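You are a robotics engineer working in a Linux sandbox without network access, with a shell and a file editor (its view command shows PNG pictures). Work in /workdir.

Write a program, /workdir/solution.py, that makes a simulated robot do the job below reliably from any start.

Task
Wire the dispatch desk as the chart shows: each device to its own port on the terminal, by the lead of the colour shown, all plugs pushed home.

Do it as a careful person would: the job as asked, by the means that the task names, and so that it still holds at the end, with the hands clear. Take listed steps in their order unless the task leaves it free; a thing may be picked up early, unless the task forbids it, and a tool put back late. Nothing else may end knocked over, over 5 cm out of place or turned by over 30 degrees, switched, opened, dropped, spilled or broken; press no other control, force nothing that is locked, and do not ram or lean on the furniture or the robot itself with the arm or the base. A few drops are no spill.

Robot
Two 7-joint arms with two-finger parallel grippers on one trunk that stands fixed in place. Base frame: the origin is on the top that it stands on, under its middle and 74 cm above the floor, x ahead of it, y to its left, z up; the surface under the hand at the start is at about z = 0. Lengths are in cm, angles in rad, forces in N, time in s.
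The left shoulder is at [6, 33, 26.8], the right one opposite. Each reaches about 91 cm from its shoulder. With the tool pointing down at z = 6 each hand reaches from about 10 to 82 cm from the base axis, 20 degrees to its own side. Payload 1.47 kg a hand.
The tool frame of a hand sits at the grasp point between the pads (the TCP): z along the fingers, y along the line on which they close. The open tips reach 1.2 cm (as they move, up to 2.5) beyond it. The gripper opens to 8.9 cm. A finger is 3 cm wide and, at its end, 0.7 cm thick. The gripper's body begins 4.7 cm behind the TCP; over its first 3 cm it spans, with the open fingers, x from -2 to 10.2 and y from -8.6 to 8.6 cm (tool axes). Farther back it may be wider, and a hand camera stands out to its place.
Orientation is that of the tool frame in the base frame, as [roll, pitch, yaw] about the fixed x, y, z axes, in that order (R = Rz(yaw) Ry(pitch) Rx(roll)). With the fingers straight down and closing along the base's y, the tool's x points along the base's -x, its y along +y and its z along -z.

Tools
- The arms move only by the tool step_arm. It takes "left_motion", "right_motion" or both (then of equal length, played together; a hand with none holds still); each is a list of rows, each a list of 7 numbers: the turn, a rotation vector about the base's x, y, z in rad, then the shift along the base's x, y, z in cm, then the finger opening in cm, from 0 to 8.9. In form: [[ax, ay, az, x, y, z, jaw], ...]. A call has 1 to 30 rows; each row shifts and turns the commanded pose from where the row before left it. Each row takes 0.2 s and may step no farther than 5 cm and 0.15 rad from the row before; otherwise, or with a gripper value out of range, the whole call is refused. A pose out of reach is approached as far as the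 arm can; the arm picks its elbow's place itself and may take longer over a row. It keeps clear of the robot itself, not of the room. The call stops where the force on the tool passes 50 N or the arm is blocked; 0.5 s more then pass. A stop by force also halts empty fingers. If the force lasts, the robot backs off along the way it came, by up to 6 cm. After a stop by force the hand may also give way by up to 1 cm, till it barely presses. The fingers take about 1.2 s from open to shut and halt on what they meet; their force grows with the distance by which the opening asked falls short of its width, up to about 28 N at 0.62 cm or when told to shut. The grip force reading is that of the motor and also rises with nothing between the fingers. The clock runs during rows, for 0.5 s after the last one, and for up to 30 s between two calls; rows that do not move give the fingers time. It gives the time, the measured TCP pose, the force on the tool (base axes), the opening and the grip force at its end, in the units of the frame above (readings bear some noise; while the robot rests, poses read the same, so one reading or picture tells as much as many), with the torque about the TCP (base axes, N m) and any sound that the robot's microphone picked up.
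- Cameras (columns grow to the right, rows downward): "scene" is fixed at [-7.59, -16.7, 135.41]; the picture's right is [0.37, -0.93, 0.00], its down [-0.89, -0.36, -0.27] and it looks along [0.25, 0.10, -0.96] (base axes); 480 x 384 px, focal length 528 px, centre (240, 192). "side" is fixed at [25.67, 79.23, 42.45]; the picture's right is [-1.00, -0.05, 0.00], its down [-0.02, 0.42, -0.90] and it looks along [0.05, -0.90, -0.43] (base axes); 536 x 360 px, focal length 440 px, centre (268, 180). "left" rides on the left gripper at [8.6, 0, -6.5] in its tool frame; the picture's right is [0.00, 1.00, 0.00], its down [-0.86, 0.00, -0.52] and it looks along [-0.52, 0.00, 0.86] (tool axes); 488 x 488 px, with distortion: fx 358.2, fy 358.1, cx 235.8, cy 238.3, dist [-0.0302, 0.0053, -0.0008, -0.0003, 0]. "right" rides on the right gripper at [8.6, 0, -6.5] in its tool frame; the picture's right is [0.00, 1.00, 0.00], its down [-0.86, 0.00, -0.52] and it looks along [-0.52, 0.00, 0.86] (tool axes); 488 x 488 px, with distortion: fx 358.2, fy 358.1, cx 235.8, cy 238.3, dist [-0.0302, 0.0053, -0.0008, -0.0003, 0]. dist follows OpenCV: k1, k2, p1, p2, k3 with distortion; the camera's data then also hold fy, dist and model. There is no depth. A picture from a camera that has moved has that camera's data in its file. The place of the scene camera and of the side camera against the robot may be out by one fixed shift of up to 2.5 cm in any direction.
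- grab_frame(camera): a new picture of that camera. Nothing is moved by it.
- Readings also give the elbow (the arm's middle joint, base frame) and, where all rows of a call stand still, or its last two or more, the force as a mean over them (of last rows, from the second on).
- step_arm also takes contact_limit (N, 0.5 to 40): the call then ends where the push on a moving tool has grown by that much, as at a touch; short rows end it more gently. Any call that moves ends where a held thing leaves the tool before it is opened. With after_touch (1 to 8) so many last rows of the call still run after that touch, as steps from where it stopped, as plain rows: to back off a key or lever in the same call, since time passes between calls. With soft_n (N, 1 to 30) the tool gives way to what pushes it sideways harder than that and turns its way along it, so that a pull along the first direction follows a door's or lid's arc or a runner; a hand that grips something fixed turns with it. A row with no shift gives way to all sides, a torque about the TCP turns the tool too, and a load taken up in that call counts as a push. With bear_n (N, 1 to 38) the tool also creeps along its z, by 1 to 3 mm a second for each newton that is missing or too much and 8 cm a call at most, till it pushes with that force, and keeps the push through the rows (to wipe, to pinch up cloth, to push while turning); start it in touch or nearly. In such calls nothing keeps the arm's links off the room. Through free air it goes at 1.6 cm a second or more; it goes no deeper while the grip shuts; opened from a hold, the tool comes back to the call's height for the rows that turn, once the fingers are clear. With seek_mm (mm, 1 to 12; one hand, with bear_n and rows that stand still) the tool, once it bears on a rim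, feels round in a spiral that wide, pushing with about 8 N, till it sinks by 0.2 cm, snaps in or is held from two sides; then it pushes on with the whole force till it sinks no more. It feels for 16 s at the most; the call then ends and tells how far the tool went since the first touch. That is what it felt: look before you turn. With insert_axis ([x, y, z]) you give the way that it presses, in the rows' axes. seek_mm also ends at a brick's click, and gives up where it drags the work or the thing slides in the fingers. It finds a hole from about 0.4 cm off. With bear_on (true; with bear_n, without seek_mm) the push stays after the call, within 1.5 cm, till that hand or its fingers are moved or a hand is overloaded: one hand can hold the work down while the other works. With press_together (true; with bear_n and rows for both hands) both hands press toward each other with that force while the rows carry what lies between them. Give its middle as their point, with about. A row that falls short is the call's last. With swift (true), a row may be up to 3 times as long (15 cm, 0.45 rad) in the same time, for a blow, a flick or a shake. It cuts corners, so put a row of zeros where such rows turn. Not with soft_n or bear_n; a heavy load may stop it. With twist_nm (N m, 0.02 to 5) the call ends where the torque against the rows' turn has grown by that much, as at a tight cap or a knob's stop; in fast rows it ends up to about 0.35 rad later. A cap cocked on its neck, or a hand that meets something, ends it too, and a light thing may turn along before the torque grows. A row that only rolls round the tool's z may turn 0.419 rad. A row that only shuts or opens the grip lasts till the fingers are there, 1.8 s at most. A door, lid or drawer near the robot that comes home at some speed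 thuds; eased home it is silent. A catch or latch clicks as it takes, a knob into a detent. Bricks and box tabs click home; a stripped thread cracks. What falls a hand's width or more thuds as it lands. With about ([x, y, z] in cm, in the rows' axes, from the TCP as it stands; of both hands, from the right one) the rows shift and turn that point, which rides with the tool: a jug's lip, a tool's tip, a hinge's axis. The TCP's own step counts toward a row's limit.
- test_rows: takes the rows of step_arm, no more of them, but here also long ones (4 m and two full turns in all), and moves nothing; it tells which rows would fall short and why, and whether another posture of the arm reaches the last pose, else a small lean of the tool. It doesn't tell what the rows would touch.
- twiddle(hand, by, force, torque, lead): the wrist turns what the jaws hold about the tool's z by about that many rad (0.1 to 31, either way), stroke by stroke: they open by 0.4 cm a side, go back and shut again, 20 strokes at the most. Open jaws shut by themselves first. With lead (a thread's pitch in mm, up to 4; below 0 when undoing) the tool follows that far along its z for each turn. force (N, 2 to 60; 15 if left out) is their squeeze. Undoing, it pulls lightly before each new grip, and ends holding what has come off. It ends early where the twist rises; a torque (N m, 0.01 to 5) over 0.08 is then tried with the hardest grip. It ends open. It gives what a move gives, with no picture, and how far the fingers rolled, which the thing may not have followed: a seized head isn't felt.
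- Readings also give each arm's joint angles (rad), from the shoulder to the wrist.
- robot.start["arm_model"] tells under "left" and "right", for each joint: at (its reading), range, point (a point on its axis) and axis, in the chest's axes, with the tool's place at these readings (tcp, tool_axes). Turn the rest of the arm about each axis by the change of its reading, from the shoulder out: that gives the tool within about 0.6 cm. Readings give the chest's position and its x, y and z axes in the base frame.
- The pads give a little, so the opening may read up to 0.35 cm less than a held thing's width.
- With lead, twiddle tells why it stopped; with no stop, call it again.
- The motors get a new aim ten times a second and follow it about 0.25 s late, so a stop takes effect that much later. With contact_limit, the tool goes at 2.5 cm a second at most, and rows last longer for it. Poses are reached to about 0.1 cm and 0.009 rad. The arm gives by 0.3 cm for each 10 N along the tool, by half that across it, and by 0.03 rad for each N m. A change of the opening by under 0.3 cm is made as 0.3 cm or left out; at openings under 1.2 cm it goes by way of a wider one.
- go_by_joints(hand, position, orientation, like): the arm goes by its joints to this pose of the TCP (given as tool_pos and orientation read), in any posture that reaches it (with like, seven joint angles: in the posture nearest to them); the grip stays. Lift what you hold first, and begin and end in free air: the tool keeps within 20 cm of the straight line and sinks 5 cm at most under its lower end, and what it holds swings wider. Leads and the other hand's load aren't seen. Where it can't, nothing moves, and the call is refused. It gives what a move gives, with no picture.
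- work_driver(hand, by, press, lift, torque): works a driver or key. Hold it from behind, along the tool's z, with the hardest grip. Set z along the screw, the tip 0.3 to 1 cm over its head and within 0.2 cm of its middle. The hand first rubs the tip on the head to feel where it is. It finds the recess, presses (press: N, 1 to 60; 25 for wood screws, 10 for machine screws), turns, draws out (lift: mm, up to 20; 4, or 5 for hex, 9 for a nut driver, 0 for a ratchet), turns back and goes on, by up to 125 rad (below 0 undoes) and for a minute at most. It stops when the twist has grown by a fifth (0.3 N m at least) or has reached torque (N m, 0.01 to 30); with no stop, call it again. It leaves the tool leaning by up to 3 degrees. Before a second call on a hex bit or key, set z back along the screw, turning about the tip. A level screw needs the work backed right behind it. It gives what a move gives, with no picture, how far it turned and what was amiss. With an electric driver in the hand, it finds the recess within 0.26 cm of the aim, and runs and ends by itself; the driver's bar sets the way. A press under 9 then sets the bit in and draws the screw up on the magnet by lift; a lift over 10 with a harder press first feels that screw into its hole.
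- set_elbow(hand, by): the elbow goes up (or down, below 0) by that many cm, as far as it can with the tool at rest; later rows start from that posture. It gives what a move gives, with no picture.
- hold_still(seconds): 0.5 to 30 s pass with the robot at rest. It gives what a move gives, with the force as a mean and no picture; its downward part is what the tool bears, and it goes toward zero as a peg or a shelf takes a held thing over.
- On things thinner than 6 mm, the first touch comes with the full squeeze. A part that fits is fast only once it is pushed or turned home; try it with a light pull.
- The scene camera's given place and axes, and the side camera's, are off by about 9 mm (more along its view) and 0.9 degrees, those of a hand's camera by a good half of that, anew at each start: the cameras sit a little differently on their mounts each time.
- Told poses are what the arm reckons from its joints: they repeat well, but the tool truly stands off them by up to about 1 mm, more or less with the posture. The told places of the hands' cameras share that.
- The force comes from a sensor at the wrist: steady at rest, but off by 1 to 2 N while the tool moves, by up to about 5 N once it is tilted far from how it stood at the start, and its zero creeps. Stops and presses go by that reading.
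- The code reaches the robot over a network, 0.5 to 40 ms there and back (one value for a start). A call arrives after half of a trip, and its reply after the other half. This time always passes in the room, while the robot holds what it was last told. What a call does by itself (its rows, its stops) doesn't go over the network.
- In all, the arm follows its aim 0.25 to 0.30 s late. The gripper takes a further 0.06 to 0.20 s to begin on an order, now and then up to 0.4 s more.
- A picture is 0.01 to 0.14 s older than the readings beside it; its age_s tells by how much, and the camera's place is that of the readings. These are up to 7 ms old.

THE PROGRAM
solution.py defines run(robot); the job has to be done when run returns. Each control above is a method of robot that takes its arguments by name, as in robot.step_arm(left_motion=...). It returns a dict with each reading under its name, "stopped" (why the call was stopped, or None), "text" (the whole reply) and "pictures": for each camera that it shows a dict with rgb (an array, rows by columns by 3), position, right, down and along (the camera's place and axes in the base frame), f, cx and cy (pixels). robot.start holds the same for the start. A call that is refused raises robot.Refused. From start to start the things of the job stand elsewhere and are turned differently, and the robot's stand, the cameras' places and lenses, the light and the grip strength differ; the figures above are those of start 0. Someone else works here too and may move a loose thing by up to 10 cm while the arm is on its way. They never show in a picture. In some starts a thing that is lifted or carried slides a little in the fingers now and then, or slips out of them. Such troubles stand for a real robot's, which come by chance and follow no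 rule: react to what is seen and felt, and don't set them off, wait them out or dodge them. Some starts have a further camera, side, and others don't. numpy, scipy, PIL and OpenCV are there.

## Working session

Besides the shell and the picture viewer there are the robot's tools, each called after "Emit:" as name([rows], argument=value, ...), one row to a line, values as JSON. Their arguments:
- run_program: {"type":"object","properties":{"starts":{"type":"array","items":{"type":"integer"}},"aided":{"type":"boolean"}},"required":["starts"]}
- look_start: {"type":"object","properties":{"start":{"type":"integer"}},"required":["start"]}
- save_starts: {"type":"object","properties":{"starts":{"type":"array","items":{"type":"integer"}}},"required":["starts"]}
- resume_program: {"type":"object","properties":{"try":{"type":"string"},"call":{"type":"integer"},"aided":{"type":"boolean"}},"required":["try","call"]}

Start 0 reads:
clock: 0.0
left_tool_pos: [44.1, 14.0, 26.64]
left_orientation: [-3.141, 0.0, -3.141]
left_ft_force: [0.0, 0.0, 0.0]
left_ft_torque: [0.0, 0.0, 0.0]
left_gripper_width: 8.88
left_grasp_force: 0.1
left_joint angles: [0.7, -0.173, -0.22, 2.112, -0.04, 1.199, -2.646]
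left_elbow: [6.7, 33.92, 56.51]
right_tool_pos: [42.28, -18.83, 30.59]
right_orientation: [-3.141, 0.002, 3.141]
right_ft_force: [0.0, 0.0, 0.0]
right_ft_torque: [0.0, 0.0, 0.0]
right_gripper_width: 8.88
right_grasp_force: 0.0
right_joint angles: [1.438, -0.515, -0.853, 2.11, -0.386, 1.4, -2.417]
right_elbow: [8.4, -44.79, 54.0]
chest position: [-0.0, 0.0, 26.79]
chest axes: [[1.0, 0.0004, 0.0], [-0.0004, 1.0, 0.0], [0.0, 0.0, 1.0]]
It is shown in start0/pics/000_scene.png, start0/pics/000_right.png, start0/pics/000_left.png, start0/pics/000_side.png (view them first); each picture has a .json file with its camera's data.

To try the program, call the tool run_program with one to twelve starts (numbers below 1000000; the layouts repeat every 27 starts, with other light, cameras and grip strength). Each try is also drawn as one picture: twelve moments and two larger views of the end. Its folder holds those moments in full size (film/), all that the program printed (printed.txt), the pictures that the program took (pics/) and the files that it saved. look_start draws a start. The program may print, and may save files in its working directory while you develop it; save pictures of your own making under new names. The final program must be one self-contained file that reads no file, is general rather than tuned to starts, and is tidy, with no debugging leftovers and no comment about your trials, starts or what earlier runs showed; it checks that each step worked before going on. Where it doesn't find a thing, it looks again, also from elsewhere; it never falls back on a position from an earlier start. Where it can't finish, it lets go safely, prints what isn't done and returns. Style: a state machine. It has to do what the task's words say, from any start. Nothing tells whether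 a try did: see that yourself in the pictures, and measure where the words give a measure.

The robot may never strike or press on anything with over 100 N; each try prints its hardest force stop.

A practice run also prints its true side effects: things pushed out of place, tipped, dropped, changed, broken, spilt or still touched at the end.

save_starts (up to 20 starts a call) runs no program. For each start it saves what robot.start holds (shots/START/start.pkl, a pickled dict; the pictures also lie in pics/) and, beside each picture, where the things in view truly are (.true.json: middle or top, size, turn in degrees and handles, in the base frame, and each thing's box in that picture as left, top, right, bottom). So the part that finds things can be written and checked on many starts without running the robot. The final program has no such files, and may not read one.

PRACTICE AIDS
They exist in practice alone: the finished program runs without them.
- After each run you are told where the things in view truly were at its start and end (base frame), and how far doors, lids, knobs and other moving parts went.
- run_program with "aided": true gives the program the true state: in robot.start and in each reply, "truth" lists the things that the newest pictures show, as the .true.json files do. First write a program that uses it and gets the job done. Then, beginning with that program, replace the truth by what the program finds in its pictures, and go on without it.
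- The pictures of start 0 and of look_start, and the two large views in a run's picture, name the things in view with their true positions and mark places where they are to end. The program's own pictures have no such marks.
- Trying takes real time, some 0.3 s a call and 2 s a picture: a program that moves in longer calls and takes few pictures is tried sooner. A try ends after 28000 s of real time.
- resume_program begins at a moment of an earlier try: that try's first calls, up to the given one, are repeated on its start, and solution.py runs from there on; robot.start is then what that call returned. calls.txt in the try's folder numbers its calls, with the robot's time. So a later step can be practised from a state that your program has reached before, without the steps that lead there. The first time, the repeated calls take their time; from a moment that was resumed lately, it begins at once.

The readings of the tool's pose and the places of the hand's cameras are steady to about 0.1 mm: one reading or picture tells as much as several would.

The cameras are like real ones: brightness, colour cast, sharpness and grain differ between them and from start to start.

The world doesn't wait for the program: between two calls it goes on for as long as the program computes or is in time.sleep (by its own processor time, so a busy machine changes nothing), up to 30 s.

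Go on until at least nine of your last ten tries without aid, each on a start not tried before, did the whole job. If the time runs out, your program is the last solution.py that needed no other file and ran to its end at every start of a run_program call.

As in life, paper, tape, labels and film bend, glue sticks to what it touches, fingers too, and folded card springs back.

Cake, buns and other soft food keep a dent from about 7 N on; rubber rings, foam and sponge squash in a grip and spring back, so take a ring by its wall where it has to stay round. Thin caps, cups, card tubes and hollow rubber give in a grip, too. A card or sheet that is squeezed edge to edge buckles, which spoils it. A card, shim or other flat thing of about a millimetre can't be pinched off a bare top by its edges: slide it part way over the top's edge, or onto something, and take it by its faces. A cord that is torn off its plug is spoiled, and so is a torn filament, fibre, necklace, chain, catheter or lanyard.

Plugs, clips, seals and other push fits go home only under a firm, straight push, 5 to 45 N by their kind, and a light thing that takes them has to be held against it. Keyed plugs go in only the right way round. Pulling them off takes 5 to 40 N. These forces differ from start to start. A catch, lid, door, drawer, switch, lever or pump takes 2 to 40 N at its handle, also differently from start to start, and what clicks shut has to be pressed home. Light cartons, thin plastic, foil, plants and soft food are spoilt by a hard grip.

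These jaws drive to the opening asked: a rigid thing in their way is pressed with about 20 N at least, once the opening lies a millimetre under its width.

```bash
cd /workdir; ls -laR . | head -50; for f in start0/pics/*.json; do echo $f; cat $f; echo; done; nproc; free -g; python3 --version; pip list 2>/dev/null
```

```text
.:
total 16
drwxr-xr-x  4 agent agent 4096 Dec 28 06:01 .
drwxr-xr-x 22 root  root  4096 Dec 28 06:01 ..
drwxr-xr-x  2 agent agent 4096 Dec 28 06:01 pics
drwxr-xr-x  3 agent agent 4096 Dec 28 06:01 start0

./pics:
total 8
drwxr-xr-x 2 agent agent 4096 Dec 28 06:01 .
drwxr-xr-x 4 agent agent 4096 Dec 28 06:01 ..

./start0:
total 12
drwxr-xr-x 3 agent agent 4096 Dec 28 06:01 .
drwxr-xr-x 4 agent agent 4096 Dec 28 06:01 ..
drwxr-xr-x 2 agent agent 4096 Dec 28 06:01 pics

./start0/pics:
total 1260
drwxr-xr-x 2 agent agent   4096 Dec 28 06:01 .
drwxr-xr-x 3 agent agent   4096 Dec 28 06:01 ..
-rw-r--r-- 1 agent agent    271 Jan  1  1970 000_left.json
-rw-r--r-- 1 agent agent 356958 Jan  1  1970 000_left.png
-rw-r--r-- 1 agent agent    271 Jan  1  1970 000_right.json
-rw-r--r-- 1 agent agent 309336 Jan  1  1970 000_right.png
-rw-r--r-- 1 agent agent    196 Jan  1  1970 000_scene.json
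-rw-r--r-- 1 agent agent 280455 Jan  1  1970 000_scene.png
-rw-r--r-- 1 agent agent    196 Jan  1  1970 000_side.json
-rw-r--r-- 1 agent agent 309727 Jan  1  1970 000_side.png
start0/pics/000_left.json
{"position": [35.48, 13.98, 33.19], "right": [-0.0007, 1.0, -0.0008], "down": [0.856, 0.001, 0.5168], "along": [0.5168, -0.0003, -0.856], "f": 358.2, "cx": 235.8, "cy": 238.3, "fy": 358.1, "dist": [-0.0302, 0.0053, -0.0008, -0.0003, 0], "model": "radial", "age_s": 0.029}
start0/pics/000_right.json
{"position": [33.64, -18.82, 37.1], "right": [-0.0, 1.0, -0.0006], "down": [0.8556, 0.0003, 0.5177], "along": [0.5177, -0.0005, -0.8556], "f": 358.2, "cx": 235.8, "cy": 238.3, "fy": 358.1, "dist": [-0.0302, 0.0053, -0.0008, -0.0003, 0], "model": "radial", "age_s": 0.041}
start0/pics/000_scene.json
{"position": [-7.59, -16.7, 135.41], "right": [0.3719, -0.9283, 0.0], "down": [-0.8943, -0.3583, -0.2681], "along": [0.2488, 0.0997, -0.9634], "f": 527.5, "cx": 240.0, "cy": 192.0, "age_s": 0.092}
start0/pics/000_side.json
{"position": [25.67, 79.23, 42.45], "right": [-0.9985, -0.0547, 0.0], "down": [-0.0233, 0.4249, -0.9049], "along": [0.0495, -0.9036, -0.4255], "f": 440.1, "cx": 268.0, "cy": 180.0, "age_s": 0.036}
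2
               total        used        free      shared  buff/cache   available
Mem:               3           0           3           0           0           3
Swap:              0           0           0
Python 3.13.15
```

View /workdir/start0/pics/000_scene.png

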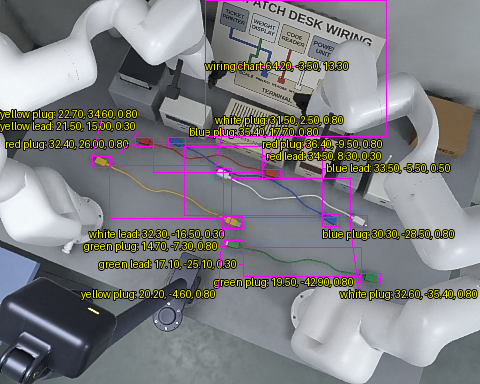

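View /workdir/start0/pics/000_right.png

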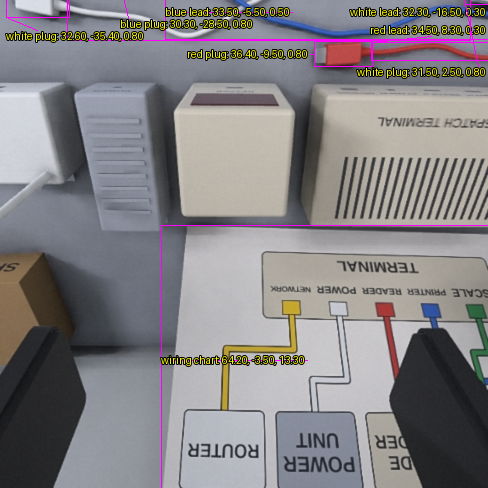

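View /workdir/start0/pics/000_left.png

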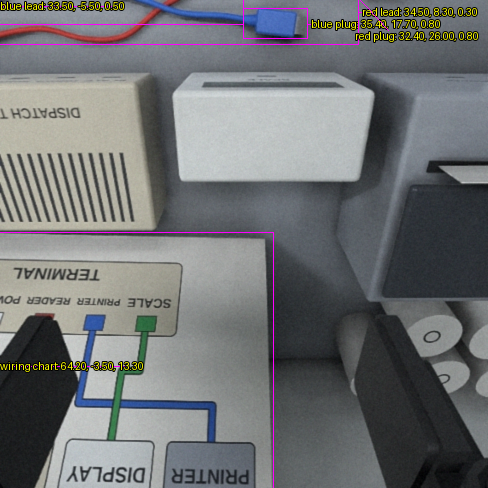

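View /workdir/start0/pics/000_side.png

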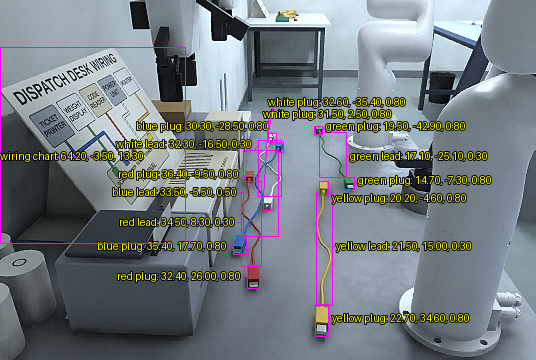

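Emit:
save_starts(starts=[0,1,2,3,4,5,6,7,8,9,10,11,12,13,14,15,16,17,18,19])

```text
shots/0: start.pkl, pics/000_scene.true.json, pics/000_right.true.json, pics/000_left.true.json, pics/000_side.true.json
shots/1: start.pkl, pics/000_scene.true.json, pics/000_right.true.json, pics/000_left.true.json, pics/000_side.true.json
shots/2: start.pkl, pics/000_scene.true.json, pics/000_right.true.json, pics/000_left.true.json, pics/000_side.true.json
shots/3: start.pkl, pics/000_scene.true.json, pics/000_right.true.json, pics/000_left.true.json, pics/000_side.true.json
shots/4: start.pkl, pics/000_scene.true.json, pics/000_right.true.json, pics/000_left.true.json, pics/000_side.true.json
shots/5: start.pkl, pics/000_scene.true.json, pics/000_right.true.json, pics/000_left.true.json, pics/000_side.true.json
shots/6: start.pkl, pics/000_scene.true.json, pics/000_right.true.json, pics/000_left.true.json, pics/000_side.true.json
shots/7: start.pkl, pics/000_scene.true.json, pics/000_right.true.json, pics/000_left.true.json, pics/000_side.true.json
shots/8: start.pkl, pics/000_scene.true.json, pics/000_right.true.json, pics/000_left.true.json, pics/000_side.true.json
shots/9: start.pkl, pics/000_scene.true.json, pics/000_right.true.json, pics/000_left.true.json, pics/000_side.true.json
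shots/10: start.pkl, pics/000_scene.true.json, pics/000_right.true.json, pics/000_left.true.json, pics/000_side.true.json
shots/11: start.pkl, pics/000_scene.true.json, pics/000_right.true.json, pics/000_left.true.json, pics/000_side.true.json
shots/12: start.pkl, pics/000_scene.true.json, pics/000_right.true.json, pics/000_left.true.json, pics/000_side.true.json
shots/13: start.pkl, pics/000_scene.true.json, pics/000_right.true.json, pics/000_left.true.json, pics/000_side.true.json
shots/14: start.pkl, pics/000_scene.true.json, pics/000_right.true.json, pics/000_left.true.json, pics/000_side.true.json
shots/15: start.pkl, pics/000_scene.true.json, pics/000_right.true.json, pics/000_left.true.json, pics/000_side.true.json
shots/16: start.pkl, pics/000_scene.true.json, pics/000_right.true.json, pics/000_left.true.json, pics/000_side.true.json
shots/17: start.pkl, pics/000_scene.true.json, pics/000_right.true.json, pics/000_left.true.json, pics/000_side.true.json
shots/18: start.pkl, pics/000_scene.true.json, pics/000_right.true.json, pics/000_left.true.json, pics/000_side.true.json
shots/19: start.pkl, pics/000_scene.true.json, pics/000_right.true.json, pics/000_left.true.json, pics/000_side.true.json
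```

```bash
cd /workdir; python3 -c "
import numpy, scipy, cv2, PIL
print(numpy.__version__, scipy.__version__, cv2.__version__, PIL.__version__)
"; python3 -c "import matplotlib; print(matplotlib.__version__)"; python3 -c "import torch"; python3 -c "import sklearn"; python3 -c "import mujoco"; which gcc g++ cc; fc-list | head -20; find / -name "*.ttf" 2>/dev/null | head -30
```

```text
2.3.5 1.16.1 4.12.0 12.3.0
  File "<string>", line 1, in <module>
    import matplotlib; print(matplotlib.__version__)
    ^^^^^^^^^^^^^^^^^
ModuleNotFoundError: No module named 'matplotlib'
Traceback (most recent call last):
  File "<string>", line 1, in <module>
    import torch
ModuleNotFoundError: No module named 'torch'
Traceback (most recent call last):
  File "<string>", line 1, in <module>
    import sklearn
ModuleNotFoundError: No module named 'sklearn'
which: no gcc in (/usr/local/sbin:/usr/local/bin:/usr/sbin:/usr/bin:/sbin:/bin)
which: no g++ in (/usr/local/sbin:/usr/local/bin:/usr/sbin:/usr/bin:/sbin:/bin)
which: no cc in (/usr/local/sbin:/usr/local/bin:/usr/sbin:/usr/bin:/sbin:/bin)
bash: fc-list: command not found
```

Emit:
save_starts(starts=[20,21,22,23,24,25,26])

```text
shots/20: start.pkl, pics/000_scene.true.json, pics/000_right.true.json, pics/000_left.true.json, pics/000_side.true.json
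shots/21: start.pkl, pics/000_scene.true.json, pics/000_right.true.json, pics/000_left.true.json, pics/000_side.true.json
shots/22: start.pkl, pics/000_scene.true.json, pics/000_right.true.json, pics/000_left.true.json, pics/000_side.true.json
shots/23: start.pkl, pics/000_scene.true.json, pics/000_right.true.json, pics/000_left.true.json, pics/000_side.true.json
shots/24: start.pkl, pics/000_scene.true.json, pics/000_right.true.json, pics/000_left.true.json, pics/000_side.true.json
shots/25: start.pkl, pics/000_scene.true.json, pics/000_right.true.json, pics/000_left.true.json, pics/000_side.true.json
shots/26: start.pkl, pics/000_scene.true.json, pics/000_right.true.json, pics/000_left.true.json, pics/000_side.true.json
```

```bash
cd /workdir; ls shots/0 shots/0/pics; cat shots/0/pics/000_scene.true.json; echo; python3 -c "
import pickle
d=pickle.load(open('shots/0/start.pkl','rb'))
for k,v in d.items():
    if k=='pictures':
        for c,p in v.items():
            print(c,{a:(b if a!='rgb' else b.shape) for a,b in p.items()})
    else: print(k,repr(v))
"
```

```text
shots/0:
pics
start.pkl

shots/0/pics:
000_left.json
000_left.png
000_left.true.json
000_right.json
000_right.png
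000_right.true.json
000_scene.json
000_scene.png
000_scene.true.json
000_side.json
000_side.png
000_side.true.json
{"time_s": 0.0, "things": [{"name": "blue lead", "centre": [33.5, -5.5, 0.5], "corners": [[30.7, -26.2, 0.8], [30.7, -26.2, 0.8], [35.2, 15.5, 0.9], [35.2, 15.5, 0.9]], "top_z": 0.9, "box": [184, 146, 322, 215]}, {"name": "blue plug", "centre": [35.4, 17.7, 0.8], "size": [1.7, 1.6, 4.9], "yaw": -6.0, "tilt": 89, "foot_top_z": [0.0, 1.7], "box": [168, 137, 185, 147]}, {"name": "blue plug", "centre": [30.3, -28.5, 0.8], "size": [1.7, 1.6, 4.9], "yaw": 171.0, "tilt": 90, "foot_top_z": [0.0, 1.6], "box": [322, 214, 339, 226]}, {"name": "green lead", "centre": [17.1, -25.1, 0.3], "corners": [[15.0, -9.6, 0.8], [19.2, -40.7, 0.8], [19.2, -40.7, 0.8], [15.0, -9.6, 0.8]], "top_z": 0.8, "box": [243, 247, 361, 276]}, {"name": "green plug", "centre": [14.7, -7.3, 0.8], "size": [1.7, 1.6, 4.9], "yaw": 8.0, "tilt": 90, "foot_top_z": [0.0, 1.6], "box": [224, 240, 243, 249]}, {"name": "green plug", "centre": [19.5, -42.9, 0.8], "size": [1.7, 1.6, 4.9], "yaw": -172.0, "tilt": 90, "foot_top_z": [0.0, 1.6], "box": [360, 273, 380, 283]}, {"name": "red lead", "centre": [34.5, 8.3, 0.3], "corners": [[32.6, 23.8, 0.8], [36.2, -7.2, 0.8], [36.2, -7.2, 0.8], [32.6, 23.8, 0.8]], "top_z": 0.8, "box": [153, 143, 262, 172]}, {"name": "red plug", "centre": [32.4, 26.0, 0.8], "size": [1.7, 1.6, 4.9], "yaw": 6.0, "tilt": 90, "foot_top_z": [0.0, 1.6], "box": [135, 137, 153, 146]}, {"name": "red plug", "centre": [36.4, -9.5, 0.8], "size": [1.7, 1.6, 4.9], "yaw": -175.0, "tilt": 90, "foot_top_z": [0.0, 1.6], "box": [262, 169, 280, 178]}, {"name": "white lead", "centre": [32.3, -16.5, 0.3], "corners": [[31.3, 0.2, 0.8], [33.0, -33.2, 0.8], [33.0, -33.2, 0.8], [31.3, 0.2, 0.8]], "top_z": 0.8,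 "box": [231, 178, 350, 217]}, {"name": "white plug", "centre": [31.5, 2.5, 0.8], "size": [1.7, 1.6, 5.0], "yaw": -6.0, "tilt": 90, "foot_top_z": [0.0, 1.6], "box": [215, 168, 231, 179]}, {"name": "white plug", "centre": [32.6, -35.4, 0.8], "size": [1.7, 1.6, 5.0], "yaw": 170.0, "tilt": 90, "foot_top_z": [0.0, 1.6], "box": [350, 215, 367, 227]}, {"name": "yellow lead", "centre": [21.5, 15.0, 0.3], "corners": [[22.5, 32.2, 0.8], [20.4, -2.2, 0.8], [20.4, -2.2, 0.8], [22.5, 32.2, 0.8]], "top_z": 0.8, "box": [109, 165, 223, 218]}, {"name": "yellow plug", "centre": [22.7, 34.6, 0.8], "size": [1.7, 1.6, 5.3], "yaw": -4.0, "tilt": 90, "foot_top_z": [0.0, 1.6], "box": [92, 156, 110, 167]}, {"name": "yellow plug", "centre": [20.2, -4.6, 0.8], "size": [1.7, 1.6, 5.3], "yaw": 176.0, "tilt": 90, "foot_top_z": [0.0, 1.6], "box": [222, 216, 242, 228]}, {"name": "wiring chart", "centre": [64.2, -3.5, 13.3], "size": [42.0, 19.3, 26.5], "yaw": -92.0, "tilt": 0, "foot_top_z": [0.0, 26.5], "box": [205, 0, 386, 136]}]}
stopped None
text 'clock: 0.0\nleft_tool_pos: [44.1, 14.0, 26.64]\nleft_orientation: [-3.141, 0.0, -3.141]\nleft_ft_force: [0.0, 0.0, 0.0]\nleft_ft_torque: [0.0, 0.0, 0.0]\nleft_gripper_width: 8.88\nleft_grasp_force: 0.1\nleft_joint angles: [0.7, -0.173, -0.22, 2.112, -0.04, 1.199, -2.646]\nleft_elbow: [6.7, 33.92, 56.51]\nright_tool_pos: [42.28, -18.83, 30.59]\nright_orientation: [-3.141, 0.002, 3.141]\nright_ft_force: [0.0, 0.0, 0.0]\nright_ft_torque: [0.0, 0.0, 0.0]\nright_gripper_width: 8.88\nright_grasp_force: 0.0\nright_joint angles: [1.438, -0.515, -0.853, 2.11, -0.386, 1.4, -2.417]\nright_elbow: [8.4, -44.79, 54.0]\nchest position: [-0.0, 0.0, 26.79]\nchest axes: [[1.0, 0.0004, 0.0], [-0.0004, 1.0, 0.0], [0.0, 0.0, 1.0]]'
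clock 0.0
left_tool_pos [44.1, 14.0, 26.64]
left_orientation [-3.141, 0.0, -3.141]
left_ft_force [0.0, 0.0, 0.0]
left_ft_torque [0.0, 0.0, 0.0]
left_gripper_width 8.88
left_grasp_force 0.1
left_joint angles [0.7, -0.173, -0.22, 2.112, -0.04, 1.199, -2.646]
left_elbow [6.7, 33.92, 56.51]
right_tool_pos [42.28, -18.83, 30.59]
right_orientation [-3.141, 0.002, 3.141]
right_ft_force [0.0, 0.0, 0.0]
right_ft_torque [0.0, 0.0, 0.0]
right_gripper_width 8.88
right_grasp_force 0.0
right_joint angles [1.438, -0.515, -0.853, 2.11, -0.386, 1.4, -2.417]
right_elbow [8.4, -44.79, 54.0]
chest position [-0.0, 0.0, 26.79]
chest axes [[1.0, 0.0004, 0.0], [-0.0004, 1.0, 0.0], [0.0, 0.0, 1.0]]
scene {'position': array([ -7.59, -16.7 , 135.41]), 'right': array([ 0.3719, -0.9283,  0.    ]), 'down': array([-0.8943, -0.3583, -0.2681]), 'along': array([ 0.2488,  0.0997, -0.9634]), 'f': 527.5, 'cx': 240.0, 'cy': 192.0, 'age_s': 0.092, 'rgb': (384, 480, 3)}
right {'position': array([ 33.64, -18.82,  37.1 ]), 'right': array([-0.e+00,  1.e+00, -6.e-04]), 'down': array([8.556e-01, 3.000e-04, 5.177e-01]), 'along': array([ 5.177e-01, -5.000e-04, -8.556e-01]), 'f': 358.2, 'cx': 235.8, 'cy': 238.3, 'fy': 358.1, 'dist': array([-0.0302,  0.0053, -0.0008, -0.0003,  0.    ]), 'model': 'radial', 'age_s': 0.041, 'rgb': (488, 488, 3)}
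left {'position': array([35.48, 13.98, 33.19]), 'right': array([-7.e-04,  1.e+00, -8.e-04]), 'down': array([0.856 , 0.001 , 0.5168]), 'along': array([ 5.168e-01, -3.000e-04, -8.560e-01]), 'f': 358.2, 'cx': 235.8, 'cy': 238.3, 'fy': 358.1, 'dist': array([-0.0302,  0.0053, -0.0008, -0.0003,  0.    ]), 'model': 'radial', 'age_s': 0.029, 'rgb': (488, 488, 3)}
side {'position': array([25.67, 79.23, 42.45]), 'right': array([-0.9985, -0.0547,  0.    ]), 'down': array([-0.0233,  0.4249, -0.9049]), 'along': array([ 0.0495, -0.9036, -0.4255]), 'f': 440.1, 'cx': 268.0, 'cy': 180.0, 'age_s': 0.036, 'rgb': (360, 536, 3)}
arm_model {'left': {'at': [0.69918, -0.17349, -0.22061, 2.11185, -0.04049, 1.19904, -2.64522], 'range': [[-3.05433, 3.05433], [-2.02458, 2.05949], [-3.05433, 3.05433], [-0.05236, 3.15905], [-3.05433, 3.05433], [-1.65806, 3.10669], [-3.05433, 3.05433]], 'point': [[6.0, 33.0, 0.0], [6.0, 33.0, 0.0], [2.13, 36.25, 28.86], [6.73, 33.89, 29.75], [37.41, 17.62, 24.53], [37.41, 17.62, 24.53], [44.1, 14.0, 14.83]], 'axis': [[0.0, 0.0, -1.0], [0.6436, 0.7654, 0.0], [0.1321, -0.1111, -0.985], [0.4629, 0.8856, -0.0378], [-0.8193, 0.4438, 0.363], [0.4763, 0.8793, 0.0], [-0.0001, 0.0001, 1.0]], 'slides': [False, False, False, False, False, False, False], 'tcp': [44.1, 14.0, -0.15], 'tool_axes': [[-1.0, 0.0, -0.0001], [0.0, 1.0, -0.0001], [0.0001, -0.0001, -1.0]]}, 'right': {'at': [1.43885, -0.51452, -0.85329, 2.11045, -0.38659, 1.39958, -2.41763], 'range': [[-3.05433, 3.05433], [-2.02458, 2.05949], [-3.05433, 3.05433], [-0.05236, 3.15905], [-3.05433, 3.05433], [-1.65806, 3.10669], [-3.05433, 3.05433]], 'point': [[6.0, -33.0, 0.0], [6.0, -33.0, 0.0], [4.1, -47.3, 25.51], [8.42, -44.84, 27.21], [36.56, -23.87, 28.47], [36.56, -23.87, 28.47], [42.27, -18.84, 18.78]], 'axis': [[0.0,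 0.0, 1.0], [-0.9913, 0.1315, 0.0], [-0.0647, -0.4879, 0.8705], [-0.5655, 0.7367, 0.3709], [0.7387, 0.6524, -0.1696], [-0.6621, 0.7494, -0.0008], [0.001, -0.0001, -1.0]], 'slides': [False, False, False, False, False, False, False], 'tcp': [42.28, -18.84, 3.8], 'tool_axes': [[-1.0, 0.0005, -0.001], [0.0005, 1.0, -0.0001], [0.001, -0.0001, -1.0]]}}
```

```bash
cd /workdir; mkdir -p dev/v; cat > dev/mont.py <<'E'
import sys, cv2, numpy as np
def montage(files, cols, scale=1.0, out='dev/v/m.png', rot=False, labels=None):
    ims=[]
    for i,f in enumerate(files):
        im=cv2.imread(f) if isinstance(f,str) else f
        if rot: im=im[::-1,::-1].copy()
        im=cv2.resize(im,None,fx=scale,fy=scale,interpolation=cv2.INTER_CUBIC if scale>1 else cv2.INTER_AREA)
        if labels: cv2.putText(im,str(labels[i]),(4,16),0,0.55,(0,255,255),2)
        ims.append(im)
    h=max(i.shape[0] for i in ims); w=max(i.shape[1] for i in ims)
    rows=(len(ims)+cols-1)//cols
    M=np.zeros((rows*h,cols*w,3),np.uint8)
    for k,im in enumerate(ims):
        r,c=divmod(k,cols); M[r*h:r*h+im.shape[0],c*w:c*w+im.shape[1]]=im
    cv2.imwrite(out,M)
E
python3 -c "
import sys; sys.path.insert(0,'dev')
from mont import *
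montage([f'shots/{i}/pics/000_scene.png' for i in range(12)],4,1.0,'dev/v/a.png',labels=range(12))
montage([f'shots/{i}/pics/000_side.png' for i in range(12)],3,1.0,'dev/v/b.png',labels=range(12))
montage([f'shots/{i}/pics/000_{c}.png' for i in range(6) for c in ('left','right')],4,1.0,'dev/v/c.png',rot=True,labels=[i//2 for i in range(12)])
"
```

```text
(no output)
```

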